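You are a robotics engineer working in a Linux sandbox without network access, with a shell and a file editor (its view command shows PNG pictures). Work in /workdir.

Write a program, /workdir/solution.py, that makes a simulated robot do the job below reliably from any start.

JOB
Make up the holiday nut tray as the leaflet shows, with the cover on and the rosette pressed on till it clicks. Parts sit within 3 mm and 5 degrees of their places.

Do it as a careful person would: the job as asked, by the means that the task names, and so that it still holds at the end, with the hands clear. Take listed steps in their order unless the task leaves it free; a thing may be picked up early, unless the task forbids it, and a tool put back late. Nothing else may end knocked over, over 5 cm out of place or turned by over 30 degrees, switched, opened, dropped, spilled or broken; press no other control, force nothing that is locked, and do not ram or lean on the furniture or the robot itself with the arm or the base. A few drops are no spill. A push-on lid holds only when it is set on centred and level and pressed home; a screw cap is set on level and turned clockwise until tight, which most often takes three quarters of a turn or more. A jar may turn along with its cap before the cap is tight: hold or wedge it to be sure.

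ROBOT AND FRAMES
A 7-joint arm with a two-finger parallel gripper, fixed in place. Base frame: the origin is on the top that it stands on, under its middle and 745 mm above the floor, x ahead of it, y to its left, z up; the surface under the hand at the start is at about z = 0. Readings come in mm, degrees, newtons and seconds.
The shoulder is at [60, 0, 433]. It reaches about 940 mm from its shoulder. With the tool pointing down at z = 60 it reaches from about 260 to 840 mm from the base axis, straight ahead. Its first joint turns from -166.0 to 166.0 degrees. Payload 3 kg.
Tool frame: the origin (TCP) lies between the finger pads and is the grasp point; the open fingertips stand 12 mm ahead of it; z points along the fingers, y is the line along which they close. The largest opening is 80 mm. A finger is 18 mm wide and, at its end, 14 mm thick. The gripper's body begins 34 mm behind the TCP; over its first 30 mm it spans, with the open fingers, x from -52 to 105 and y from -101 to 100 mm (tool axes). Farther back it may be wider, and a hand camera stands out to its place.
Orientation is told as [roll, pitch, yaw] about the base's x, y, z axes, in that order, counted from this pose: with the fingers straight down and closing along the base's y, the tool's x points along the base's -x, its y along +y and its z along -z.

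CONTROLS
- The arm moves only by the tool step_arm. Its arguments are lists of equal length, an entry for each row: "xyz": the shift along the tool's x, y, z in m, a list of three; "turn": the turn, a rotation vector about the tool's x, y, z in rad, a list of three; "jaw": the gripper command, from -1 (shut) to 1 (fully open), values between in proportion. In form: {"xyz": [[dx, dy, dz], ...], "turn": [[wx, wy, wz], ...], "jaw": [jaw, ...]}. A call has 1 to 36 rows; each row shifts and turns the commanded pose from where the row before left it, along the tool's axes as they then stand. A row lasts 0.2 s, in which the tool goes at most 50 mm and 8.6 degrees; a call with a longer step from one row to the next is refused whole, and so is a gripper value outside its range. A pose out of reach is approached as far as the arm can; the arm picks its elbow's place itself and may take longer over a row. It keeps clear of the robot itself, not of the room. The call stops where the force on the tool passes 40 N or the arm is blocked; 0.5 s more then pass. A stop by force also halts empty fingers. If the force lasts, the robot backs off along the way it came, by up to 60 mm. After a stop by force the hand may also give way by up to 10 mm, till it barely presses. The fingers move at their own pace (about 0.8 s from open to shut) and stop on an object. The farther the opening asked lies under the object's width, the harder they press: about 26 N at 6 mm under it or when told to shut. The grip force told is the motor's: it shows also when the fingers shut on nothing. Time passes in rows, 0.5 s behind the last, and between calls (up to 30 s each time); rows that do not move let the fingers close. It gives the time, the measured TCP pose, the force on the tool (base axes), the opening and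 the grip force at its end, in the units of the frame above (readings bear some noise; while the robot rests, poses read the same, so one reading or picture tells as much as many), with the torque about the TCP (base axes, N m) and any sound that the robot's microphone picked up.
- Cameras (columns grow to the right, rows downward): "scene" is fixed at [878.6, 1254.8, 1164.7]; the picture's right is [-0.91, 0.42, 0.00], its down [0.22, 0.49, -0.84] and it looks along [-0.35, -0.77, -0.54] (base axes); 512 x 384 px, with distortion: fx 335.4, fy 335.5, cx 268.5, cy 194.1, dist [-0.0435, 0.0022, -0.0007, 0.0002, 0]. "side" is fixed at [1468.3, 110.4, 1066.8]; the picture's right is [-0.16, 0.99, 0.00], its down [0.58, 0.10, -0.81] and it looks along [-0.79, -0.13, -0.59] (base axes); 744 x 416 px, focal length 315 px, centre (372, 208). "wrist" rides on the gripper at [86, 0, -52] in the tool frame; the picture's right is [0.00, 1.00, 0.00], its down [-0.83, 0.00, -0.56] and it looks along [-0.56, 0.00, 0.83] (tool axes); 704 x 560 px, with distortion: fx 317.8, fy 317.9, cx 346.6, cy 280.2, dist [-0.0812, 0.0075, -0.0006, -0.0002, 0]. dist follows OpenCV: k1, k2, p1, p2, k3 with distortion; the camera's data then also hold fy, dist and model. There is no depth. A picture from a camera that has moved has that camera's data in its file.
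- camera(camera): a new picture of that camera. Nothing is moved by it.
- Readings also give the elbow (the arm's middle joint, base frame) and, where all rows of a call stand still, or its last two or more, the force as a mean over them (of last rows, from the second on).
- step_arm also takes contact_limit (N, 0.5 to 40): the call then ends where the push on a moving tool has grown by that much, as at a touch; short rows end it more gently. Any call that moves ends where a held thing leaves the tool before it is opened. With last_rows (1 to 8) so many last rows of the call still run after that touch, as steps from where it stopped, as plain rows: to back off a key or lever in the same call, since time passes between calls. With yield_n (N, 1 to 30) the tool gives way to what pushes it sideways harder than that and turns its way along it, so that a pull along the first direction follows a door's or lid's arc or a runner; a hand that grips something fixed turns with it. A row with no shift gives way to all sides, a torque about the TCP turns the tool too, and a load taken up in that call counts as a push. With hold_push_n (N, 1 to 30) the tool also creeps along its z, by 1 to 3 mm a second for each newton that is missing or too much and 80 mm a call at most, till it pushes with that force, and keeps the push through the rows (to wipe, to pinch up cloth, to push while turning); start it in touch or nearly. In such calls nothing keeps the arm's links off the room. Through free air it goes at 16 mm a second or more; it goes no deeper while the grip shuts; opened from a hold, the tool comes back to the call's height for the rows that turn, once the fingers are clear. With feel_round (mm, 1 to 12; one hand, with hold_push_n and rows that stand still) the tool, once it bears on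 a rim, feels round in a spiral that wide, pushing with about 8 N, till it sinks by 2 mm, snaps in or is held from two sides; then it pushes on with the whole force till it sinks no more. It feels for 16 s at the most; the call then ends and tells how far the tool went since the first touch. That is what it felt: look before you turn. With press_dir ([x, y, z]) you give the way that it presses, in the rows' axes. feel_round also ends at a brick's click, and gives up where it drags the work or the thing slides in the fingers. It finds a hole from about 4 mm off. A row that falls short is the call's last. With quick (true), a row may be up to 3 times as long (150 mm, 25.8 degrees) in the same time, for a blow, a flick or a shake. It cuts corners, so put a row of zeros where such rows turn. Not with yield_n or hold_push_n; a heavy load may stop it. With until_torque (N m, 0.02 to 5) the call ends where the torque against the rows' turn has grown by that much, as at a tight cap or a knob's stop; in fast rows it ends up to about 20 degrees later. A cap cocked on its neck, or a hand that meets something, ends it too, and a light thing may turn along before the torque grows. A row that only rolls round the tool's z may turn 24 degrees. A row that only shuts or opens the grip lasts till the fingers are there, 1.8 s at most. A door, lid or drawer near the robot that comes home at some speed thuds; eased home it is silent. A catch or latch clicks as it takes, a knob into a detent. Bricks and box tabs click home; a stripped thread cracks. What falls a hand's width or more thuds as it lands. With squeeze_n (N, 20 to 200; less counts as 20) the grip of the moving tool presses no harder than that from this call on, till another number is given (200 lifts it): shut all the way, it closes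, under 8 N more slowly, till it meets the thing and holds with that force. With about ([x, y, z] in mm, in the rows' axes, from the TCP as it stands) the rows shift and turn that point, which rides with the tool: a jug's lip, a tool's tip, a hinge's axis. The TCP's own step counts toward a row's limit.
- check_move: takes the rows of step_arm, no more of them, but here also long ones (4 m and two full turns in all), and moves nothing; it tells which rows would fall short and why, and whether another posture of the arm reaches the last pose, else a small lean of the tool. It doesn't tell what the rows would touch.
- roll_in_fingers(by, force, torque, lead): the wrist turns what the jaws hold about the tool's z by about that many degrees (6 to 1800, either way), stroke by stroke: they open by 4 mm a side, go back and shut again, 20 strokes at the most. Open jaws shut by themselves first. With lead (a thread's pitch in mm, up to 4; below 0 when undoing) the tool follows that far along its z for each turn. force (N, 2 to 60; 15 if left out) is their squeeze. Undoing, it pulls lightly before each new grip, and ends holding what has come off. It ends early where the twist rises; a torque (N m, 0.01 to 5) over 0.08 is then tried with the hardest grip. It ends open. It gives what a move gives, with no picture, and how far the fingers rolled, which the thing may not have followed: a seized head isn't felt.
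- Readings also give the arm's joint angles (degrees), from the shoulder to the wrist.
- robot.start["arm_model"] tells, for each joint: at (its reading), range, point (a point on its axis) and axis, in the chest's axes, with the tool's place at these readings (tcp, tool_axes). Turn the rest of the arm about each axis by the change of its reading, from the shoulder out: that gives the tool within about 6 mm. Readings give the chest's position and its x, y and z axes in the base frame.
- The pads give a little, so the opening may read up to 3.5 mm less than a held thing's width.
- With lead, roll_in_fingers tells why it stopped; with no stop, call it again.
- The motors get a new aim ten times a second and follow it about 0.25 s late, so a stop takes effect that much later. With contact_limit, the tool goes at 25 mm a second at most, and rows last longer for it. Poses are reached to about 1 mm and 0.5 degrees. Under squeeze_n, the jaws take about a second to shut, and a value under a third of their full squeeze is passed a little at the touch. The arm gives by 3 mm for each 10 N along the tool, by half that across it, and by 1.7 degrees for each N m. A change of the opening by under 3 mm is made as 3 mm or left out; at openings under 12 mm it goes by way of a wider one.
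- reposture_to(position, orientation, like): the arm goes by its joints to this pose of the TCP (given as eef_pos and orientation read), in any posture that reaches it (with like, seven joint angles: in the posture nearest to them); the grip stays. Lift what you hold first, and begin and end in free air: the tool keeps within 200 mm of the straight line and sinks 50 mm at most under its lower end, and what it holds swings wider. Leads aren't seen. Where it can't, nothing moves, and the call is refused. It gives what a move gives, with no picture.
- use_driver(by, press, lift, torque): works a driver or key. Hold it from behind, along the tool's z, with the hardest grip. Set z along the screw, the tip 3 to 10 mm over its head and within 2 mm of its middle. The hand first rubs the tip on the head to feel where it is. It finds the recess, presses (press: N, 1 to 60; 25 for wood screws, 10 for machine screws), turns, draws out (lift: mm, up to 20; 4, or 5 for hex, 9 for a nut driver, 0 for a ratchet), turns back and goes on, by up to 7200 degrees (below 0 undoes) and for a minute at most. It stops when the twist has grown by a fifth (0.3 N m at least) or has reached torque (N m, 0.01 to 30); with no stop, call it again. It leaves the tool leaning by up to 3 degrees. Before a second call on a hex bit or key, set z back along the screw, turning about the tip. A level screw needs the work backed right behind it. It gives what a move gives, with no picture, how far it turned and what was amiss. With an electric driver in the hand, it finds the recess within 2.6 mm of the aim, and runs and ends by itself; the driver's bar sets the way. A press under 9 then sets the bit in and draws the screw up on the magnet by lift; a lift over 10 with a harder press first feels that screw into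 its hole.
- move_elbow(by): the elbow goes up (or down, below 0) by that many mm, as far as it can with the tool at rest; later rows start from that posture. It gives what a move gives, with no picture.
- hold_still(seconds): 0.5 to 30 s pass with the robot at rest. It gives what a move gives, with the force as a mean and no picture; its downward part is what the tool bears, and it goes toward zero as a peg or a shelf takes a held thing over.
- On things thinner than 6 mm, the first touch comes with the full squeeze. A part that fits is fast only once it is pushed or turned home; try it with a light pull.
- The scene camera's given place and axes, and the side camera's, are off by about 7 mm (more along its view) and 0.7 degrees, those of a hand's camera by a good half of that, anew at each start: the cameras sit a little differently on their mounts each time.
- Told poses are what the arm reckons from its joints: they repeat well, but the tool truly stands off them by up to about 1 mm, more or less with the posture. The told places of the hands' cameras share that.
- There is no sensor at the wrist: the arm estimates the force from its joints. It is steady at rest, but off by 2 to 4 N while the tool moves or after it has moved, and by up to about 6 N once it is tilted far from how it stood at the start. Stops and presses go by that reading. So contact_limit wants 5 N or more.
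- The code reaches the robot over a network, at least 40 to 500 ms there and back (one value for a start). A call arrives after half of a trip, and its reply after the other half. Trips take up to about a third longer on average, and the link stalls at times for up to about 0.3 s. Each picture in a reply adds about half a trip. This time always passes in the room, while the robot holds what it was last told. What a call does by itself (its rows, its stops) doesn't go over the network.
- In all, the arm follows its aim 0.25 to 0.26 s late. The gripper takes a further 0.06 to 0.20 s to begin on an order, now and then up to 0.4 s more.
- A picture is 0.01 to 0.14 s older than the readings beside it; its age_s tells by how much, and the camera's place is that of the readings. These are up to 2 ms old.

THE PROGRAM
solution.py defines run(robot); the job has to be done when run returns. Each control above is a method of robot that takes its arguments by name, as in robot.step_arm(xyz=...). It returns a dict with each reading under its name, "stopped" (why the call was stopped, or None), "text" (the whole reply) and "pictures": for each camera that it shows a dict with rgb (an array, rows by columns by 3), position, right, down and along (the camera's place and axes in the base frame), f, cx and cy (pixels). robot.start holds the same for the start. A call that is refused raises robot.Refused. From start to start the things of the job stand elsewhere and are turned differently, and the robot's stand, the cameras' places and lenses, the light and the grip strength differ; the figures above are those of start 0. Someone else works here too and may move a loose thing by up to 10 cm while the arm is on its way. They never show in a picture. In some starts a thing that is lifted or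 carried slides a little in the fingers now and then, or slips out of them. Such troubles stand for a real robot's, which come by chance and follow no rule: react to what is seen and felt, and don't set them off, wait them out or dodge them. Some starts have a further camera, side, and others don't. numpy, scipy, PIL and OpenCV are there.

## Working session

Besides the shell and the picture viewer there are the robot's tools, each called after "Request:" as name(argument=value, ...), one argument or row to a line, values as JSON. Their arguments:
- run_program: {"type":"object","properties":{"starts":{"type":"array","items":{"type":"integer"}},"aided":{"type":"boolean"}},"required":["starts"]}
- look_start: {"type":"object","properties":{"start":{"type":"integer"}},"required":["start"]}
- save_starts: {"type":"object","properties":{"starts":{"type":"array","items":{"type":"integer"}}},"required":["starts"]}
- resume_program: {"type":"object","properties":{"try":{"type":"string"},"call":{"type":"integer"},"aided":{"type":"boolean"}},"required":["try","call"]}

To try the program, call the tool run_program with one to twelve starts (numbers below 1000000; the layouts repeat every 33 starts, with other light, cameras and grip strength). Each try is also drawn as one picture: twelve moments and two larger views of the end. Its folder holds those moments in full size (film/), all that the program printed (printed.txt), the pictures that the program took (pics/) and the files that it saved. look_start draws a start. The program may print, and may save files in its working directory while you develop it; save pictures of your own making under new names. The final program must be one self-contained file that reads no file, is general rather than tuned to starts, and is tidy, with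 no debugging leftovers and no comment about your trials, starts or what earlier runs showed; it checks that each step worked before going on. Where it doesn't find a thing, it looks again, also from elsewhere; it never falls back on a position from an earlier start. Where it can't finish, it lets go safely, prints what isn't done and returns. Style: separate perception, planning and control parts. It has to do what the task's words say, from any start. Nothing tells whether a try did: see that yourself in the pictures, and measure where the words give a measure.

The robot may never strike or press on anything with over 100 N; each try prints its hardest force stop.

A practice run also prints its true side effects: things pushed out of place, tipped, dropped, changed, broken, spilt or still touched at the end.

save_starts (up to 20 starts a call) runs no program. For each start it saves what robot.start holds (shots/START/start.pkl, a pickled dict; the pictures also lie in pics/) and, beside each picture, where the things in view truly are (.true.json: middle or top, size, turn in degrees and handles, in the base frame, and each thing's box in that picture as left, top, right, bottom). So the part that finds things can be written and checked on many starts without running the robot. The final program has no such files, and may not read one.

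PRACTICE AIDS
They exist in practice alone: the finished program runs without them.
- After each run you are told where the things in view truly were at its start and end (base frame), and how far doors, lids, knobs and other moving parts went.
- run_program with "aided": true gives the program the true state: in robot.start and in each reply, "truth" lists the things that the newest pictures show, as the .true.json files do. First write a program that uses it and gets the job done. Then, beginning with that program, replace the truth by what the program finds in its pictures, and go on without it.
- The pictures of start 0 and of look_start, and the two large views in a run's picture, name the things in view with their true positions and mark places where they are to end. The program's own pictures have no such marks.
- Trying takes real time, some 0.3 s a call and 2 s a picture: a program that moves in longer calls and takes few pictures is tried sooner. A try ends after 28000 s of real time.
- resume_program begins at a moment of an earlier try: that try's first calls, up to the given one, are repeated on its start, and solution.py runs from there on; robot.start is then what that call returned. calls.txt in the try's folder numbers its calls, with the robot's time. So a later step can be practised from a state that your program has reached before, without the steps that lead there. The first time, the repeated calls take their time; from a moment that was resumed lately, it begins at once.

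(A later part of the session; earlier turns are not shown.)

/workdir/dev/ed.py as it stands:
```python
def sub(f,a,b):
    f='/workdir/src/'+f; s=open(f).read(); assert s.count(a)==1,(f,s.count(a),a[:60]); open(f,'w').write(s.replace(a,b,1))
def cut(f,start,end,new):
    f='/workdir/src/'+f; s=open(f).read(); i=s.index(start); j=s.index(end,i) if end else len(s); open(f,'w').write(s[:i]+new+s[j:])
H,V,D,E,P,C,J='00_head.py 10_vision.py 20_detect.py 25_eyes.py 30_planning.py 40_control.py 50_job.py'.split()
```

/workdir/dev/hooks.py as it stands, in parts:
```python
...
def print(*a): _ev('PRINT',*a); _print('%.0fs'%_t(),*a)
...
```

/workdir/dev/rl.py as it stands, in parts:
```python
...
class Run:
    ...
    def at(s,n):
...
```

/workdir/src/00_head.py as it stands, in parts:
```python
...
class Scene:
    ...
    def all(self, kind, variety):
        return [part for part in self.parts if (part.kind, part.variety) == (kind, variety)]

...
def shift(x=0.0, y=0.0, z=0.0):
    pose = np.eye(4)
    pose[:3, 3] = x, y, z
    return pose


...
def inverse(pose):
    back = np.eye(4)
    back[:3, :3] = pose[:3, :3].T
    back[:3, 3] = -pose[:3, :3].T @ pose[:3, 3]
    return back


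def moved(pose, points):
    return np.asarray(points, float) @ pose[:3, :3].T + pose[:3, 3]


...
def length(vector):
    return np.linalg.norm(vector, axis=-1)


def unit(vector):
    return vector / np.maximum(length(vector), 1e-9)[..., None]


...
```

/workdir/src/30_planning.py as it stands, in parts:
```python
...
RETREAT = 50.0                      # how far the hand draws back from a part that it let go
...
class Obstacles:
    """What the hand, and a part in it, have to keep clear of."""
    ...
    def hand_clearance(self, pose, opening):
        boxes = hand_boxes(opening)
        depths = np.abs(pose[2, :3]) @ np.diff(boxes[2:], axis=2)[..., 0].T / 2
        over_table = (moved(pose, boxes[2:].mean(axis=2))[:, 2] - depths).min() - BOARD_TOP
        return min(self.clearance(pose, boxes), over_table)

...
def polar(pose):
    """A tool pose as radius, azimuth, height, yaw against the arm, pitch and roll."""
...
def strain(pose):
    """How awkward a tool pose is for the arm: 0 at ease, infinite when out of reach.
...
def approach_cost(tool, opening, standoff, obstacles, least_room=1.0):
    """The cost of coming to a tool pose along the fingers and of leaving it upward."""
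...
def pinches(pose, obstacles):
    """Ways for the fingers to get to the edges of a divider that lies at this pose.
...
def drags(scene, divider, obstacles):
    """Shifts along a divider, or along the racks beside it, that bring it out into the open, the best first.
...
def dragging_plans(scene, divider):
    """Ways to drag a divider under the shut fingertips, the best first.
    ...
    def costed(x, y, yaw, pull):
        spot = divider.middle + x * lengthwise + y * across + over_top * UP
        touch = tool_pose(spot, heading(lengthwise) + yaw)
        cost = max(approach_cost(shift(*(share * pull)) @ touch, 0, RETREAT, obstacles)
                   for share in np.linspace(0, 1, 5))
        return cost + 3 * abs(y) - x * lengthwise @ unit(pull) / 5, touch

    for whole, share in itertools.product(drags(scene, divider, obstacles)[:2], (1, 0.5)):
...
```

```bash
cd /workdir/dev; python3 - <<'EOF'
from rl import *
for nm,rs in (('051_start13',((197,200),(213,217),(234,237),(253,257))),('051_start27',((275,278),(312,316)))):
    R=Run(nm)
    for a,b in rs:
        for n,name,kw,r in R.log['calls']:
            if a<=n<=b: print(n,r['time'],kw.get('xyz'),kw.get('contact_limit'),r['eef_pos'],r['orientation'],'F',r['contact_force'],[round(j) for j in r['joint angles']],(r['stopped'] or '')[:70])
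        print()
R=Run('051_start13')
for n in (209,313):
    v,sc,e=R.at(n); d=[p for p in sc.all('divider','short') if not p.placed][0]; ob=Obstacles(sc,[d],boards=True)
    print('drags',[round(length(p)) for p in drags(sc,d,ob)], 'pinch',[(round(c),polar(t)[[0,3]].round()) for c,t,o in pinches(d.pose,ob)])
    for touch,pull in itertools.islice(dragging_plans(sc,d),9): print('  ',moved(inverse(d.pose),touch[:3,3])[0].round(),polar(touch)[[0,3]].round(),polar(shift(*pull)@touch)[0].round(),round(length(pull)),round(strain(shift(*pull)@touch)))
EOF
```

```text
197 415.1 16 7 [403.0, -87.8, 23.9] [0.3, 0.2, 44.7] F [-1.5, 1.6, 2.2] [-15, 40, 1, 152, 3, -11, -61] 
198 418.2 16 6 [402.3, -88.2, 15.3] [0.3, 0.2, 44.7] F [-0.1, 1.5, 3.4] [-15, 41, 1, 151, 2, -12, -61] stopped in row 11: the force on the tool changed by as much as was ask
199 423.2 21 16 [339.5, -23.9, 15.2] [0.2, 0.2, 44.7] F [1.2, 0.4, 8.9] [-8, 43, 4, 161, 7, -24, -56] 
200 426.0 10 None [339.2, -23.3, 130.4] [0.2, 0.1, 44.8] F [1.1, 0.2, -0.2] [-6, 11, 3, 174, 7, -4, -55] 

213 462.1 9 None [300.3, 19.8, 65.0] [0.3, -0.1, -45.2] F [0.8, -0.1, 0.5] [-3, 33, 9, 172, 11, -26, 40] 
214 466.1 16 7 [300.4, 19.6, 22.8] [0.3, 0.0, -45.1] F [-0.1, 1.8, 0.2] [-2, 45, 8, 166, 10, -32, 39] 
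215 468.9 15 6 [300.1, 19.7, 15.1] [0.3, 0.0, -45.1] F [0.1, 1.0, 1.3] [-2, 47, 8, 165, 10, -32, 39] stopped in row 10: the force on the tool changed by as much as was ask
216 470.6 13 16 [292.5, 28.3, 15.4] [0.0, 0.2, -45.1] F [2.4, -0.6, 4.3] [4, 47, 3, 166, 3, -33, 48] 
217 473.5 10 None [292.6, 29.2, 129.4] [0.0, 0.3, -45.2] F [1.3, 1.6, 0.0] [-24, 17, 46, 174, 65, -13, 2] 

234 523.6 16 7 [292.7, 26.2, 22.2] [0.1, -0.1, -46.1] F [-0.2, 1.5, 1.5] [4, 45, 3, 167, 4, -33, 49] 
235 526.2 15 6 [292.4, 26.3, 16.0] [-0.2, 0.3, -46.1] F [-0.1, 2.6, -0.3] [10, 47, -4, 166, -6, -32, 58] 
236 527.8 13 16 [288.5, 30.4, 15.6] [-0.3, 0.3, -46.2] F [1.0, 0.8, 0.0] [4, 47, 4, 167, 4, -33, 49] 
237 530.7 10 None [288.6, 30.3, 129.9] [-0.7, 0.3, -46.1] F [-0.4, 1.5, 0.3] [-21, 17, 46, 173, 71, -13, -1] 

253 576.2 17 None [294.8, 26.4, 64.7] [0.0, 0.1, -45.7] F [-0.8, 2.3, 1.3] [2, 33, 6, 173, 7, -26, 46] 
254 580.2 16 7 [294.8, 26.5, 23.2] [0.0, 0.1, -45.7] F [-0.5, 1.2, 2.2] [2, 45, 5, 167, 6, -32, 46] 
255 582.8 15 6 [295.3, 26.5, 15.4] [0.0, 0.1, -45.7] F [-0.3, 0.8, 2.0] [6, 46, 1, 166, 1, -32, 51] stopped in row 9: the force on the tool changed by as much as was aske
256 584.6 13 16 [287.8, 33.8, 16.4] [-0.4, 0.4, -45.7] F [0.3, 0.5, 1.2] [11, 47, -3, 167, -5, -33, 58] 
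257 587.7 10 None [288.1, 33.7, 130.2] [-0.3, 0.4, -45.7] F [-0.8, 0.3, 0.3] [-24, 17, 48, 174, 69, -14, 1] 

275 575.3 16 7 [406.4, -89.9, 23.7] [-0.1, -0.1, 44.9] F [0.8, 0.1, 1.1] [-15, 40, 2, 152, 6, -12, -65] 
276 578.3 16 6 [406.1, -89.8, 15.1] [-0.1, -0.1, 44.9] F [0.4, -0.5, 1.2] [-15, 42, 2, 151, 6, -12, -65] stopped in row 11: the force on the tool changed by as much as was ask
277 579.6 36 16 [406.0, -89.7, 15.1] [-0.1, -0.1, 44.9] F [0.3, -0.7, 5.8] [-15, 42, 2, 151, 6, -12, -65] stopped in row 3: the force on the tool changed by as much as was aske
278 582.3 10 None [406.4, -89.5, 127.6] [-0.1, -0.1, 44.9] F [1.3, 1.1, 0.3] [-12, 16, -1, 161, 5, 3, -63] 

312 675.4 17 None [296.2, 21.0, 65.2] [0.0, 0.1, 44.6] F [0.6, 1.0, 0.7] [5, 33, 0, 173, 0, -25, -39] 
313 679.3 16 7 [296.4, 21.2, 23.1] [0.1, 0.1, 44.6] F [0.5, 0.3, 1.7] [5, 44, 0, 167, 0, -31, -39] 
314 681.8 15 6 [297.1, 21.4, 15.2] [0.1, 0.1, 44.6] F [1.5, -0.2, 1.1] [5, 46, 0, 166, 0, -32, -39] stopped in row 9: the force on the tool changed by as much as was aske
315 683.3 15 16 [292.2, 25.5, 15.4] [0.0, 0.0, 44.6] F [2.6, -0.2, 4.9] [9, 47, -2, 166, -3, -33, -35] 
316 686.3 10 None [292.6, 25.9, 128.7] [0.3, 0.0, 44.5] F [1.3, 0.4, 2.1] [-25, 18, 47, 174, 66, -14, -90] 

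drags [100, 80, 60, 120, 40, 140, 160, 180] pinch []
   -71.0 [233.  39.] 206.0 50 15
   71.0 [340.  58.] 299.0 50 0
   -71.0 [233.  39.] 211.0 40 14
   47.0 [321.  56.] 289.0 40 0
   71.0 [340.  58.] 307.0 40 0
drags [40, 60, 20, 80, 100, 20, 120] pinch [(41, array([209., -61.])), (41, array([209., 119.])), (37, array([214., -59.])), (37, array([214., 121.])), (43, array([219., -57.])), (43, array([219., 123.]))]
   -24.0 [229.  37.] 207.0 40 15
   -0.0 [246. -49.] 221.0 40 12
   -47.0 [222. 121.] 203.0 40 15
   -24.0 [229.  37.] 217.0 20 12
   -47.0 [216. 122.] 205.0 20 15
   0.0 [244. -49.] 231.0 20 10
   -71.0 [210. 115.] 202.0 20 16
   -0.0 [246. -49.] 211.0 60 14
   -24.0 [231. 126.] 200.0 60 16
```

```bash
cd /workdir/dev && cat > e1.py <<'EOF'
from ed import *
sub(P,'''        cost = max(approach_cost(shift(*(share * pull)) @ touch, 0, RETREAT, obstacles)
                   for share in np.linspace(0, 1, 5))
        return cost + 3 * abs(y) - x * lengthwise @ unit(pull) / 5, touch
''','''        way = [shift(*(share * pull)) @ touch for share in np.linspace(0, 1, 5)]
        cost = max(approach_cost(pose, 0, RETREAT, obstacles, -2) + 4 * strain(pose) for pose in way)
        return cost + 3 * abs(y) - x * lengthwise @ unit(pull) / 5, touch
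''')
EOF
python3 e1.py; python3 - <<'EOF'
from rl import *
for nm,ns in (('051_start13',(189,209,313)),('051_start39',(209,)),('051_start27',(267,305))):
  R=Run(nm)
  for n in ns:
    v,sc,e=R.at(n); d=[p for p in sc.all('divider','short') if not p.placed][0]; ob=Obstacles(sc,[d],boards=True)
    print(nm,n,d.middle,'drags',[round(length(p)) for p in drags(sc,d,ob)])
    for touch,pull in itertools.islice(dragging_plans(sc,d),4): print('  ',moved(inverse(d.pose),touch[:3,3]).round(),polar(touch)[[0,3]].round(),polar(shift(*pull)@touch)[0].round(),round(length(pull)),round(strain(shift(*pull)@touch)),[round(ob.hand_clearance(shift(*(s*pull))@touch,0),1) for s in np.linspace(0,1,5)])
EOF
```

```text
051_start13 189 [299.17  21.75   9.81] drags [40, 20, 60, 20, 80, 100, 120]
   [ 71. -13.  29.] [291.  51.] 261.0 40 2 [np.float64(5.4), np.float64(5.4), np.float64(5.4), np.float64(5.3), np.float64(5.3)]
   [ 47. -13.  29.] [273.  47.] 245.0 40 5 [np.float64(5.4), np.float64(5.4), np.float64(5.4), np.float64(5.4), np.float64(6.1)]
   [ 24. -13.  29.] [256.  44.] 230.0 40 8 [np.float64(5.4), np.float64(5.8), np.float64(7.8), np.float64(16.2), np.float64(18.8)]
   [  0. -13.  29.] [240. -50.] 217.0 40 11 [np.float64(15.5), np.float64(16.0), np.float64(16.0), np.float64(16.8), np.float64(20.0)]
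051_start13 209 [342.04 -25.1    1.5 ] drags [100, 80, 60, 120, 40, 140, 160, 180]
   [ 71. -14.  11.] [340.  58.] 261.0 100 4 [np.float64(1.3), np.float64(1.2), np.float64(1.1), np.float64(1.0), np.float64(0.9)]
   [  0. -14.  11.] [283.  50.] 216.0 100 13 [np.float64(1.0), np.float64(0.9), np.float64(0.9), np.float64(9.4), np.float64(11.5)]
   [ 24. -14.  11.] [302.  53.] 230.0 100 10 [np.float64(1.1), np.float64(1.0), np.float64(0.9), np.float64(0.9), np.float64(9.4)]
   [ 47. -14.  11.] [321.  56.] 245.0 100 7 [np.float64(1.2), np.float64(1.1), np.float64(1.0), np.float64(0.9), np.float64(0.9)]
051_start13 313 [303.38  11.53   1.5 ] drags [40, 60, 20, 80, 100, 20, 120]
   [ 71. -14.  11.] [295.  52.] 264.0 40 3 [np.float64(1.1), np.float64(1.0), np.float64(1.0), np.float64(0.9), np.float64(0.9)]
   [ 47. -14.  11.] [277.  49.] 248.0 40 6 [np.float64(1.0), np.float64(0.9), np.float64(0.9), np.float64(0.9), np.float64(0.9)]
   [  0. -14.  11.] [244.  41.] 219.0 40 12 [np.float64(0.9), np.float64(1.0), np.float64(7.7), np.float64(7.8), np.float64(7.7)]
   [ 24. -14.  11.] [260.  45.] 233.0 40 9 [np.float64(0.9), np.float64(0.9), np.float64(0.9), np.float64(0.9), np.float64(6.9)]
051_start39 209 [306.4    3.    10.91] drags [60, 40, 20, 80, 100, 120, 140]
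   [ 23. -15.  26.] [264.  50.] 223.0 60 9 [np.float64(1.7), np.float64(1.2), np.float64(4.9), np.float64(15.0), np.float64(15.2)]
   [ 47. -15.  26.] [282.  53.] 239.0 60 6 [np.float64(1.7), np.float64(1.2), np.float64(0.7), np.float64(1.6), np.float64(10.2)]
   [ 71. -17.  24.] [300.  56.] 254.0 60 3 [np.float64(4.7), np.float64(4.2), np.float64(3.7), np.float64(3.2), np.float64(2.7)]
   [ -0. -15.  26.] [246. -44.] 209.0 60 14 [np.float64(6.4), np.float64(14.3), np.float64(14.3), np.float64(14.4), np.float64(12.2)]
051_start27 267 [283.74  36.79   8.67] drags [20, 40, 60, 20, 80, 100, 40]
   [ 71. -13.  29.] [274.  47.] 259.0 20 2 [np.float64(5.1), np.float64(5.1), np.float64(5.1), np.float64(5.1), np.float64(5.2)]
   [ 47. -13.  29.] [257.  44.] 243.0 20 5 [np.float64(5.0), np.float64(5.0), np.float64(5.0), np.float64(5.1), np.float64(5.1)]
   [ 24. -13.  29.] [241.  40.] 229.0 20 8 [np.float64(4.9), np.float64(4.9), np.float64(4.9), np.float64(5.0), np.float64(5.0)]
   [  0. -13.  29.] [227.  35.] 216.0 20 12 [np.float64(4.8), np.float64(4.8), np.float64(4.9), np.float64(4.9), np.float64(4.9)]
051_start27 305 [291.84  23.95   1.5 ] drags [40, 20, 60, 20, 80, 100, 120]
   [ 71. -14.  11.] [283.  50.] 254.0 40 5 [np.float64(1.1), np.float64(1.1), np.float64(1.1), np.float64(1.1), np.float64(1.2)]
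   [ 24. -14.  11.] [249.  43.] 223.0 40 11 [np.float64(1.2), np.float64(1.2), np.float64(3.4), np.float64(4.1), np.float64(4.1)]
   [ 47. -14.  11.] [265.  47.] 238.0 40 8 [np.float64(1.1), np.float64(1.2), np.float64(1.2), np.float64(1.2), np.float64(1.2)]
   [  0. -14.  11.] [233.  39.] 210.0 40 14 [np.float64(4.0), np.float64(4.1), np.float64(4.1), np.float64(4.3), np.float64(5.4)]
```

```bash
cd /workdir && ls && ls src dev && wc -l src/*.py && cat mk && cat dev/drop3.txt
```

```text
dev
ev
judge
lay.py
mk
pics
runs
shots
solution.py
src
start0
sum
dev:
a.py
ba.py
build.py
cal.pkl
cam.py
cams0.pkl
col.pkl
collect.py
colstat.py
data.py
dims.py
drop.txt
drop2.txt
drop3.txt
e.py
e1.py
ed.py
env.py
hooks.py
jplot.py
judge.py
lib0.py
mont.py
orth.py
resume.py
rl.py
solution_final_a.py
solution_final_b.py
solution_final_c.py
solution_run024.py
solution_run030.py
solution_run033.py
src_before_fallen
src_final_a
src_final_b
src_final_c
stress.txt
t1.py
t2.py
t3.py
t4.py
t5.py
t6.py
t_b.py
t_board.py
t_c1.py
t_c2.py
t_cal.py
t_cov.py
t_det.py
t_div.py
t_drag.py
t_drag2.py
t_h.py
t_h2.py
t_hand.py
t_l1.py
t_lean.py
t_loose.py
t_maps.py
t_mem.py
t_p2.py
t_pinch.py
t_place.py
t_plan.py
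t_plan2.py
t_r1.py
t_r2.py
t_r3.py
t_r4.py
t_r5.py
t_r6.py
t_ros.py
t_ros2.py
t_shapes.py
t_shapes2.py
t_traydims.py
t_weight.py
t_x.py
t_y.py
top.py
x1.py
x_reach.py

src:
00_head.py
10_vision.py
20_detect.py
25_eyes.py
30_planning.py
40_control.py
50_job.py
   329 src/00_head.py
   322 src/10_vision.py
   388 src/20_detect.py
   223 src/25_eyes.py
   592 src/30_planning.py
   108 src/40_control.py
   669 src/50_job.py
  2631 total
#!/bin/bash
cd /workdir; if [ "$1" = final ]; then python3 dev/build.py; else python3 dev/build.py src/*.py dev/hooks.py; fi | sed 's/.*\] //'; python3 -c "import solution"; python3 -m pyflakes solution.py 2>/dev/null | head
_seen=set(); _hv=Job.hover
def _hover(s,step):
    p=s.held
    if p.kind=='divider' and p.variety not in _seen and sum(o.placed for o in s.scene.all('divider',p.variety))==1:
        _seen.add(p.variety); tray=s.scene.tray
        rack=min((r for r in s.scene.racks if length((r-p.home)[:2,3])<50),key=lambda r:length(r[:3,3]-tray.middle))
        rack=rack if (tray.middle-rack[:3,3])@rack[:3,1]>0 else rack@turn(z=180)
        gap=moved(inverse(rack),part_points(tray))[:,1].min()-17
        mode=((tray.middle[1]>50)+(p.variety=='short'))%2; goal=nearest_alike(rack@shift(0,17+gap/2+1,40)@shift(z=11)@turn(x=[0,24][mode])@shift(z=-11),p.pose)
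        s.travel(goal@inverse(s.hold)); _ev('INJECT gap',_r(gap),mode); s.arm.set_opening(12); s.arm.set_opening(0); s.check_grip()
    return _hv(s,step)
Job.hover=_hover
def _all(s):
    s.persist(s.get_bearings); s.persist(s.make_room,40)
    for i in range(4): s.carry_out(i)
Job.do_all=_all
ATTEMPTS=9
```

```bash
cd /workdir && cat src/50_job.py
```

```text
# =============================================================================
# The job
# =============================================================================

ATTEMPTS = 14
CUP_TOLERANCE = 2.5                 # how far a cup may look to be off the middle of its cell
IN_ITS_CELL = 9.0                   # and how far when it still stands in the cell
SEAT_TOLERANCE = 5.0                # the other parts' seats guide them, so they are home or far off
SNAP_FORCE, LEVELLING_FORCE = 29.0, 18.0
DRAGGING_DEPTH = 2.0                # the arm gives by this much under a light press
OVERWEIGHT = 5.5                    # no part of the job reads as heavy as this (N)
SAFE_TIPS = 60.0                    # fingertips above this height pass over the small parts


class Setback(Exception):
    """Something did not work, and is to be tried again."""


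class Job:
    """Carries out the leaflet's steps and checks each of them."""

    def __init__(self, robot):
        self.arm, self.scene = Arm(robot), Scene()
        self.camera = Camera(robot.start["pictures"]["wrist"], self.arm.pose)
        self.eyes = Eyes(self.camera, self.scene)
        self.steps = leaflet_steps()
        self.fitted = {}                # the number of a step: the part that is in its seat
        self.held = self.hold = None    # the part in the hand, and its pose in the tool frame
        self.came_by = []               # the poses by which it was lifted
        self.taken = None               # the part that was taken for the present step
        self.dropped = False            # whether that one has yet to be looked for
        self.clicked = False            # whether the part that was seated last has clicked
        self.failed_grips = []

    # ---- moving ------------------------------------------------------------

    def move(self, poses, **options):
        """Follows the poses. False if the arm stopped short."""
        arrived = self.arm.follow(poses, **options)
        self.check_grip()
        return arrived

    def check_grip(self):
        """Notes where the held part is now; a setback if it is no longer in the fingers."""
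        part = self.held
        if part is not None:
            part.pose = self.arm.pose @ self.hold
            if self.arm.gap < handling_of(part).least or "left" in str(self.arm.state["stopped"]):
                self.held, self.dropped = None, True
                part.pose = levelled(part.pose, BOARD_TOP)
                raise Setback(f"the {part} slipped out of the fingers")

    def straight(self, goal, step=30.0, **options):
        return self.move(paced([self.arm.aim, goal], step), **options)

    def travel(self, goal):
        """Goes to a pose by a way that touches nothing. False if there is none."""
        obstacles, step = Obstacles(self.scene, [self.held]), 45 if self.held is None else 28
        found = ways(self.arm.aim, goal, obstacles, self.arm.opening, self.held, self.hold)
        for poses in itertools.islice(found, 3):
            if not self.arm.reaches(thinned(poses, 30)):
                continue
            if self.move(paced(poses, step) + [goal]):
                return True
            stopped = self.arm.state["stopped"]
            if not stopped:
                return length(self.arm.pose[:3, 3] - goal[:3, 3]) < 10
            reached = np.argmin([length(motion_of(inverse(self.arm.aim) @ pose)) for pose in poses])
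            went_back = self.move(paced([self.arm.aim, *poses[max(0, reached - 1)::-1]], step))
            if "blocked" not in stopped or not went_back:
                raise Setback(f"the arm was stopped: {stopped}")
        return False

    def rise(self):
        """Takes the hand, and what it holds, straight up out from among the parts."""
        if self.held is not None:
            goal = raised(self.held, self.arm.aim, self.hold, CARRY_BOTTOM + 25)
        else:
            goal = shift(z=max(0.0, 130 - self.arm.aim[2, 3])) @ self.arm.aim
        if not self.straight(goal, 15):
            self.straight(goal, 15)

    def unwind(self, allowed=90):
        """Turns the arm upright if it has wound itself up by more than this. True if it did."""
        if self.held is not None or self.arm.twist < allowed:
            return False
        self.rise()
        found = unwinding_ways(self.arm.linkage, self.arm.posture, Obstacles(self.scene), self.arm.opening)
        for lifted, upright in itertools.islice(found, 4):
            if self.arm.take_posture(lifted):
                return self.arm.take_posture(upright)
        return False

    # ---- looking -----------------------------------------------------------

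    def look(self):
        return View(self.camera, self.arm.picture(), self.arm.gap)

    def look_at(self, target, swivel, distance=290.0, pitch=12.0):
        """A list with a view of the target from this side, or none if that is out of reach."""
        obstacles = Obstacles(self.scene, [self.held])
        for pose in view_poses(target, swivel, self.camera.mount, distance, pitch):
            if obstacles.way_clearance([pose], self.arm.opening, self.held, self.hold) > 15 \
                    and self.travel(pose):
                return [self.look()]
        return self.look_at(target, swivel, distance, pitch) if self.unwind(45) else []

    def survey(self, further=0):
        poses = survey_poses(further)
        self.unwind()
        self.straight(shift(z=max(0.0, poses[0][2, 3] - self.arm.aim[2, 3])) @ self.arm.aim, 45)
        return [self.look() for pose in poses if self.travel(pose)]

    def get_bearings(self):
        """Finds the tray, the leaflet, the camera's true seat and then all the parts."""
        for further in range(3):
            views = self.survey(further)
            if self.scene.tray is None:
                views += self.study_tray([(view, view.clear()) for view in views])
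            if self.scene.tray is not None and self.take_stock(views):
                return
        if self.scene.tray is None:
            raise Setback("the tray was not found")

    def take_stock(self, views):
        """Adds the parts in these views, with a closer look at unclear ones. True if all are found."""
        for spot in self.eyes.take_stock(views)[:3]:
            if self.scene.missing():
                self.eyes.take_stock(self.look_at(spot, 180, 230) + self.look_at(spot, 110, 230))
        return not self.scene.missing()

    def study_tray(self, sights):
        """Finds the tray and calibrates the camera on it. Gives the views taken for that."""
        self.scene.leaflet = find_leaflet(sights) or self.scene.leaflet
        pose = find_tray(sights, WORK_AREA)
        if pose is None:
            return []
        tray = Part("tray", "", facing_leaflet(pose, self.scene.leaflet))
        self.scene.parts.append(tray)
        close = [view for swivel in (185, 100, 15, -70) for view in self.look_at(tray.middle, swivel)]
        wide = [view for view, _ in showing(sights, tray.middle, 60)]
        if calibrate(self.camera, close, wide, tray):
            self.scene.tray = tray
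            balance_white(self.camera, close, tray)
            for view in close + [view for view, _ in sights]:
                view.colours.clear()
            sights = [(view, view.clear()) for view, _ in sights]
            self.scene.leaflet = find_leaflet(sights) or self.scene.leaflet
        else:
            self.scene.parts.remove(tray)
        return close

    def locate(self, part, view):
        """Makes sure where a part is. True if this view told that, False if it took a search."""
        if self.eyes.track(part, [view]) or self.eyes.recognise(part, [view], area_round(part.middle, 200)):
            return True
        print(f"The {part} is not where it was; looking for it.")
        self.search(part)
        return False

    def search(self, part):
        """Looks for a part round its last place from several sides, then all over the table."""
        spot, views = part.middle, []
        for swivels in ((180, 90, 0), (-70, 135)):
            views += [view for swivel in swivels for view in self.look_at(spot, swivel, 290)]
            if self.eyes.recognise(part, views, area_round(spot, 200)):
                return
        if self.held is not None or not self.eyes.recognise(part, self.survey(1), WORK_AREA):
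            raise Setback(f"the {part} was not found")

    def fell_into_seat(self, step):
        """Looks for the part that was dropped. True if it has come to stand at its seat."""
        self.search(self.taken)
        self.dropped = False
        return not self.taken.has_fallen and length((self.taken.pose - self.seat(step))[:3, 3]) < IN_ITS_CELL

    # ---- taking a part -----------------------------------------------------

    def seat(self, step):
        """Where the step's part belongs. The rosette goes on the cover's peg as that stands."""
        if step.kind == "rosette":
            return self.scene.all("cover", "")[0].pose @ shift(z=KNOB_TOP)
        return self.scene.tray.pose @ step.seat

    def first_reachable(self, plans):
        """The cheapest of the plans that the arm can follow, or None."""
        if not plans:
            return None
        costs = sum((doubts(plans, tool) for tool in self.failed_grips), np.array([p.cost for p in plans]))
        for _ in range(25):
            plan = plans[costs.argmin()]
            if costs.min() == np.inf:
                break
            if self.arm.reaches(rehearsal(self.arm.aim, plan)):
                return plan
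            costs += doubts(plans, plan.tool)
        return None

    def direct_plan(self, step, parts):
        return self.first_reachable([plan for part in parts if not part.has_fallen for plan in pick_plans(
            self.scene, part, self.seat(step), self.arm.aim, self.camera.mount)])

    def plan(self, step, parts, aside=False, fallback=None):
        """The best way that the arm can follow to bring one of these parts to its seat.

        Where there is none, or if asked for, it is a way to stand one of them on a free spot first.
        """
        plan = None
        if not aside and not all(part.has_fallen for part in parts):
            plan = self.direct_plan(step, parts) or self.unwind(30) and self.direct_plan(step, parts)
        plan = plan or self.first_reachable(
            [plan for part in parts for plan in aside_plans(self.scene, part, self.arm.aim)]) or fallback
        if plan is None:
            part, self.failed_grips, dragged = parts[0], [], False
            if self.taken is not None and length((part.middle - self.scene.tray.middle)[:2]) > TRAY_SLAB[0]:
                self.taken = None       # its twin may go first, which leaves more room
            else:
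                dragged = self.drag_out(part)
            if dragged or not (self.unwind(30) or self.make_room(60)):
                self.search(part)
            raise Setback(f"no way was found to take the {name(step)}")
        return plan

    def approach(self, step):
        """Brings the hand in front of a part for this step and gives the plan to take it."""
        parts = [part for part in self.scene.all(step.kind, step.variety)
                 if not part.placed and self.taken in (None, part)]
        if not parts:
            self.take_stock(self.survey(1))
            raise Setback(f"no {name(step)} was at hand")
        self.unwind()
        plan, standoff = self.plan(step, parts), shift(z=-HANDLING[step.kind].standoff)
        for looks_taken in range(5):
            self.arm.opening = plan.opening
            if not self.travel(plan.tool @ standoff):
                self.failed_grips.append(plan.tool)
                break
            view, expected = self.look(), stance(plan.part)
            in_view, kept = self.locate(plan.part, view), None
            if in_view:
                self.eyes.check_neighbours(plan.part, view)
                found = stance(plan.part)
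                if length(motion_of(inverse(expected) @ found)) < 6:
                    kept = plan._replace(tool=found @ inverse(expected) @ plan.tool)
            if kept and looks_taken > 1:        # no more wavering
                return kept
            plan = self.plan(step, [plan.part], plan.aside and in_view, kept)
            change = inverse(self.arm.aim) @ plan.tool @ standoff
            if in_view and length(change[:3, 3]) < 30 and length(turn_vector(change)) < 25:
                return plan
        raise Setback(f"the hand did not get to the {plan.part}")

    def reach_in(self, plan):
        """Feels the way to the plan's grip. Gives by how much the fingers were stopped short of it."""
        self.arm.opening = plan.opening
        near = plan.tool @ shift(z=-np.clip(SAFE_TIPS + FINGERTIP - plan.tool[2, 3], 26, 55))
        lined_up = plan.tool @ shift(z=-0.8 * HANDLING[plan.part.kind].standoff)
        close = plan.tool @ shift(z=-10)
        last_step = 1.2 if tips_height(plan.tool, plan.opening) < BOARD_TOP + 3 else 3
        self.move(paced([self.arm.aim, lined_up, near], 25))
        if self.move(paced([self.arm.aim, close], 3) + paced([close, plan.tool], last_step), contact_limit=7):
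            return 0.0
        short = length(self.arm.pose[:3, 3] - plan.tool[:3, 3])
        if short > (7 if plan.part.kind == "rosette" and not plan.aside else 3):
            self.failed_grips.append(plan.tool)
            self.straight(near, 15)
            raise Setback(f"the fingers met something on the way to the {plan.part}")
        self.straight(shift(z=0.7) @ self.arm.aim)
        return short

    def touch_down(self, depth):
        """Goes on along the fingers by this much, or till they are just clear of what they meet."""
        if not self.straight(self.arm.aim @ shift(z=depth), 1, contact_limit=6):
            self.straight(self.arm.aim @ shift(z=-0.5))

    def grip(self, plan):
        """Shuts the fingers on the plan's part and gives its pose in the tool frame."""
        handling, hold = handling_of(plan.part), inverse(plan.grip)
        hold[[0, 2], 3] += (inverse(self.arm.pose) @ plan.tool)[[0, 2], 3]
        self.arm.set_opening(0, squeeze_n=handling.squeeze)
        if not handling.least < self.arm.gap < handling.release - 6:
            self.failed_grips.append(plan.tool)
            self.arm.set_opening(plan.opening)
            raise Setback(f"the fingers did not close on the {plan.part}")
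        return hold

    def pick(self, step):
        """Takes a part for this step and lifts it. True if this grip is fit to seat it with."""
        plan = self.approach(step)
        part, short = plan.part, self.reach_in(plan)
        if part.kind == "divider" and plan.aside:
            self.touch_down(PINCH_DEPTH)
        self.hold = self.grip(plan)
        if self.taken is None and part.kind != "rosette" and tilt(part.pose) < 3 and part.pose[2, 3] < 11:
            self.scene.free_spots.append(part.pose[:3, 3])
        self.held = self.taken = part
        self.lift(plan)
< truncated lines 298-352 >
...elease in itertools.islice(options, 8):
            if self.travel(shift(z=55) @ release) and self.arm.reaches([release]):
                break
        else:
            return self.put_back()
        if self.straight(shift(z=10) @ release, 3, contact_limit=7):
            self.straight(shift(z=-2) @ release, 1.5, contact_limit=6)
        self.release(HANDLING[part.kind].openings[0])
        self.dropped = tilt(part.pose) > 25
        if not self.dropped:
            part.pose = levelled(part.pose, part_points(part)[:, 2].min())
        self.straight(self.arm.aim @ shift(z=-RETREAT), 12)
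        self.rise()

    def stand_up(self):
        """Leans the divider that is held by its edges on a rack, and pushes it upright there."""
        divider, opening = self.held, handling_of(self.held).release
        for _, release, closing, standing in leaning_poses(self.scene, divider, self.hold):
            if self.travel(shift(z=55) @ release) and self.arm.reaches([release, closing]):
                break
        else:
            return self.put_back()
        if self.straight(shift(z=8) @ release, 3, contact_limit=7):
            self.straight(shift(z=-2) @ release, 1, contact_limit=5)
        self.release(opening)
        self.dropped = True
        self.straight(shift(z=4) @ closing, 2, contact_limit=7)
        self.touch_down(8)
        self.arm.set_opening(0, squeeze_n=HANDLING["divider"].squeeze)
        if HANDLING["divider"].least < self.arm.gap < 2 * DIVIDER_THICKNESS:
            divider.pose, self.dropped = standing, False
        self.arm.set_opening(HANDLING["divider"].release if self.arm.gap < 10 else opening)
        self.straight(self.arm.aim @ shift(z=-RETREAT), 8)
        self.rise()

    # ---- putting it in its seat --------------------------------------------

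    def hover(self, step):
        """Brings the held part over its seat and gives the pose that it is to have there."""
        part = self.held
        base = self.scene.all("cover", "")[0] if step.kind == "rosette" else self.scene.tray
        measured = False
        for _ in range(5):
            options = placings(part, inverse(self.hold), self.seat(step), Obstacles(self.scene, [part]), -1.5)
            options.sort(key=lambda o: o[0] + 3 * swing(self.arm.aim, o[1] @ inverse(self.hold)))
            for _, target in options[:8]:
                over = target @ shift(z=HOVER[step.kind]) @ inverse(self.hold)
                change = inverse(self.arm.aim) @ over
                if measured and length(change[:3, 3]) < 12 and length(turn_vector(change)) < 12:
                    return target
                if self.travel(over):
                    break
            else:
                break
            view = self.look()
            self.measure_hold(view)
            if part.kind == "cover" and not self.eyes.track(base, [view]):
                self.put_back()
                self.locate(base, self.look())
                raise Setback("the tray had moved")
            measured = self.locate(base, view)
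        raise Setback(f"the {part} could not be brought over its place")

    def measure_hold(self, view):
        part = self.held
        fit = self.eyes.in_hand(part, view)
        if fit.quality < 0.7 * GOOD_FIT[part.kind]:
            print(f"The {part} does not show clearly in the fingers.")
        else:
            part.pose, self.hold = fit.pose, inverse(self.arm.pose) @ fit.pose

    def place(self, step, attempt):
        """Puts the held part into its seat and lets go."""
        part, snaps = self.held, self.arm.snaps
        target = self.hover(step)
        first, *middle, last = [target @ pose @ inverse(self.hold) for pose in entry_way(part, attempt)]
        self.straight(first, 12, contact_limit=8)
        self.arm.trim(first)
        if step.kind == "rosette":
            self.straight(middle[0], 1.5, contact_limit=6)
            if self.arm.snaps == snaps:
                self.arm.press(SNAP_FORCE, feel_round=5)
                self.check_grip()
        elif step.kind == "divider":
            if self.find_slots(*middle):
                self.straight(last, 1.3, contact_limit=9)
        elif self.straight(middle[0], 3, contact_limit=7):
            self.straight(last, 1.3, contact_limit=7)
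        self.clicked = self.arm.snaps > snaps
        if (inverse(target) @ part.pose)[2, 3] > 4 and not self.clicked:
            if step.kind == "divider":
                self.square_up()
            raise Setback(f"the {part} caught on the way into its place")
        self.release(HANDLING[step.kind].release)
        part.pose = target
        self.straight(self.arm.aim @ shift(z=-RETREAT), 12)

    def find_slots(self, dipped, slid, level, lowered):
        """Feels a divider's ends into their slots, one after the other. False if it was stopped."""
        if not self.move(wiggled(self.arm.aim, dipped, 0.33, 0.67), contact_limit=10):
            slid = shift(z=(self.arm.aim - dipped)[2, 3]) @ slid
        self.straight(slid, 2)
        return self.move(wiggled(slid, level, 0.02, 0.5) + paced([level, lowered], 3), contact_limit=12)

    def square_up(self):
        """Presses the held divider on the top of a wall of the tray, which levels it in the fingers."""
        self.rise()
        for rest in levelling_poses(self.scene, self.held, self.hold, self.arm.aim):
            if self.travel(shift(z=30) @ rest):
                self.straight(shift(z=-5) @ rest, 1.5, contact_limit=7)
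                self.arm.press(LEVELLING_FORCE)
                if -4 < (self.arm.pose - rest)[2, 3] < 14:      # it may have slid down in the fingers
                    self.hold = inverse(self.arm.pose) @ levelled(self.arm.pose @ self.hold, TRAY_TOP)
                return

    def press_home(self, rosette):
        """Presses on the top of a rosette that sits on its peg, unless it has clicked."""
        if self.clicked:
            return
        top, snaps = moved(rosette.pose, (ROSETTE_HEIGHT + FINGERTIP) * UP), self.arm.snaps
        touch = tool_pose(top, tool_angles(self.arm.aim)[0])
        self.arm.opening = 0
        if self.travel(shift(z=25) @ touch):
            self.straight(shift(z=-4) @ touch, 1.5, contact_limit=6)
            if self.arm.snaps == snaps:
                self.arm.press(SNAP_FORCE)
            self.rise()
        if self.arm.snaps == snaps:
            raise Setback("the rosette is on its peg but has not clicked")

    def release(self, opening):
        self.held = None
        self.arm.set_opening(opening)

    def put_back(self):
        """Sets the held part down where it came from."""
        part, hold = self.held, self.hold
        way = [pose @ inverse(hold) for pose in reversed(self.came_by)]
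        if self.travel(way[0]):
            self.move(paced([self.arm.aim, *way[1:], shift(z=-3) @ way[-1]], 3), contact_limit=7)
            part.pose = self.came_by[0]
        else:
            self.straight(shift(z=-part_points(part)[:, 2].min()) @ self.arm.aim, 3, contact_limit=7)
        self.release(handling_of(part).release)
        self.rise()

    def inspect(self, part, step):
        """Looks how far a part that was let go is off its seat; at a divider from the side."""
        swivel = polar(self.arm.aim)[3]
        if part.kind == "divider":
            swivels = [swivel + side * angle for angle in (75, 105, 50)
                       for side in ((1, -1) if swivel < 60 else (-1, 1))]
        else:
            swivels = [swivel, swivel + (50 if swivel < 60 else -50), 150, 30]
        distance, pitch = 160 if part.is_round else 230, -4 if part.kind == "divider" else 8
        first, error = [], np.inf
        for other in swivels:
            views = self.look_at(part.middle, other, distance, pitch)
            if views and self.locate(self.scene.tray, views[0]):
                both = views + first if error < np.inf else views
                error = self.eyes.seat_error(part, self.seat(step), both)
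                if first or error < (IN_ITS_CELL if part.kind == "cup" else SEAT_TOLERANCE):
                    break
                first = views
        return error

    def nudge(self, cup, step):
        """Slides a cup that stands in its cell to the middle of it. False if there is no way to."""
        self.unwind()
        plan = self.direct_plan(step, [cup])
        if plan is None:
            return False
        self.arm.opening = plan.opening
        if not self.travel(plan.tool @ shift(z=-RETREAT)):
            return False
        self.reach_in(plan)
        hold = self.grip(plan)
        goal = shift(*(self.seat(step) - self.arm.pose @ hold)[:2, 3], 0.4) @ self.arm.pose
        self.straight(goal, 1.5)
        self.arm.trim(goal)
        cup.pose = levelled(self.arm.pose @ hold, TRAY_FLOOR)
        self.release(HANDLING["cup"].release)
        self.straight(self.arm.aim @ shift(z=-RETREAT), 12)
        return True

    def settle(self, part, step):
        """Whether a part that was let go is in its seat. A cup that is a little off is put right."""
        error = self.inspect(part, step)
        if part.kind != "cup":
            return error < SEAT_TOLERANCE
        for wanted in (1.6, 1.9, 2.2):
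            if wanted < error < IN_ITS_CELL and self.nudge(part, step):
                error = self.inspect(part, step)
        return error < CUP_TOLERANCE

    # ---- the whole job -----------------------------------------------------

    def make_room(self, farthest):
        """Draws the tray away from the robot's base, if it stands too close. True if it did."""
        tray = self.scene.tray
        for touch, pull in itertools.islice(towing_plans(self.scene, farthest), 6):
            self.unwind()
            start, end = shift(*(-8 * unit(pull))) @ touch, shift(*pull) @ touch
            self.arm.opening = TOWING_OPENING
            if self.travel(start @ shift(z=-80)) and self.arm.reaches([start, end]):
                before = tray.middle
                if not self.locate(tray, self.look()) or length(tray.middle - before) > 4:
                    return self.make_room(farthest)
                if self.straight(start @ shift(z=-20), 8, contact_limit=7) \
                        and self.straight(start, 2.5, contact_limit=7):
                    self.straight(end, 1.5)
                    self.scene.move(tray, shift(*(self.arm.pose - touch)[:2, 3]) @ tray.pose)
                    self.straight(shift(*(-5 * unit(pull))) @ self.arm.aim, 5)
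                self.rise()
                self.locate(tray, self.look())
                return True
        return False

    def recover(self, setback):
        print(f"Setback: {setback}.")
        with contextlib.suppress(Setback):
            self.rise()

    def persist(self, action, *arguments):
        """Does something, and does it again after a setback, three times at the most."""
        for _ in range(2):
            try:
                return action(*arguments)
            except Setback as setback:
                self.recover(setback)
        return action(*arguments)

    def carry_out(self, number, in_tray=None):
        """Does a step of the leaflet. A part that is in the tray already is checked first."""
        step, tries, last_try = self.steps[number], 0, 1
        self.taken, self.failed_grips, self.dropped = in_tray, [], False
        for _ in range(ATTEMPTS):
            try:
                if self.dropped and self.fell_into_seat(step):
                    in_tray = self.taken
                if in_tray is None:
                    if self.held is None:
                        if step.kind == "cover":
                            self.see_to_cups()
                        last_try = tries + (HANDLING[step.kind].tries if self.pick(step) else 0)
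                    if tries == last_try:
                        self.stand_aside()
                        continue
                    tries += 1
                    self.place(step, tries - 1)
                part, in_tray = self.taken, None
                part.placed = False
                if self.settle(part, step):
                    part.placed, self.fitted[number] = True, part
                    return
                print(f"The {part} does not sit right.")
            except Setback as setback:
                self.recover(setback)
        raise Setback(f"the {name(step)} could not be put in its place")

    def see_to_cups(self):
        """Looks over the filled tray, if nothing lies on it, and puts right the cups that have shifted."""
        tray = self.scene.tray
        if any(cover.has_fallen for cover in self.scene.all("cover", "")):
            return
        views = self.look_at(tray.middle, 150, 220, 20) + self.look_at(tray.middle, 60, 220, 20)
        if views and self.locate(tray, views[-1]):
            errors = {number: self.eyes.seat_error(part, self.seat(self.steps[number]), views)
                      for number, part in self.fitted.items() if part.kind == "cup"}
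            for number in (number for number in errors if errors[number] > CUP_TOLERANCE - 0.3):
                self.carry_out(number, self.fitted.pop(number))
                self.taken = None

    def right_rosette(self):
        """Stands up a tipped rosette before the cover is on, which would leave the hand less room."""
        step, self.taken, self.failed_grips = self.steps[-1], None, []
        for rosette, _ in itertools.product(self.scene.all("rosette", ""), range(4)):
            try:
                if self.dropped:
                    self.fell_into_seat(step)
                if self.held is None and rosette.has_fallen and tilt(rosette.pose) < 120:
                    self.pick(step)
                if self.held is not None:
                    self.stand_aside()
            except Setback as setback:
                self.recover(setback)
        if self.held is not None:
            self.put_back()

    def do_all(self):
        self.persist(self.get_bearings)
        self.persist(self.make_room, 40)
        for number, step in enumerate(self.steps):
            if step.kind == "cover":
                self.right_rosette()
            self.carry_out(number)
        rosette = self.fitted.pop(number)
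        self.persist(self.press_home, rosette)
        self.fitted[number] = rosette

    def withdraw(self):
        """Puts back what is still held and takes the hand clear."""
        with contextlib.suppress(Setback):
            if self.held is not None:
                self.put_back()
        self.release(self.arm.opening or FULL_OPENING)
        self.straight(shift(z=max(0.0, 220 - self.arm.aim[2, 3])) @ self.arm.aim)


def run(robot):
    job = Job(robot)
    try:
        job.do_all()
    except (Setback, robot.Refused) as setback:
        print(f"Stopping: {setback}.")
    job.withdraw()
    left = [name(step) for number, step in enumerate(job.steps) if number not in job.fitted]
    print("Not done: " + ", ".join(left) + "." if left else "The tray is made up.")
```

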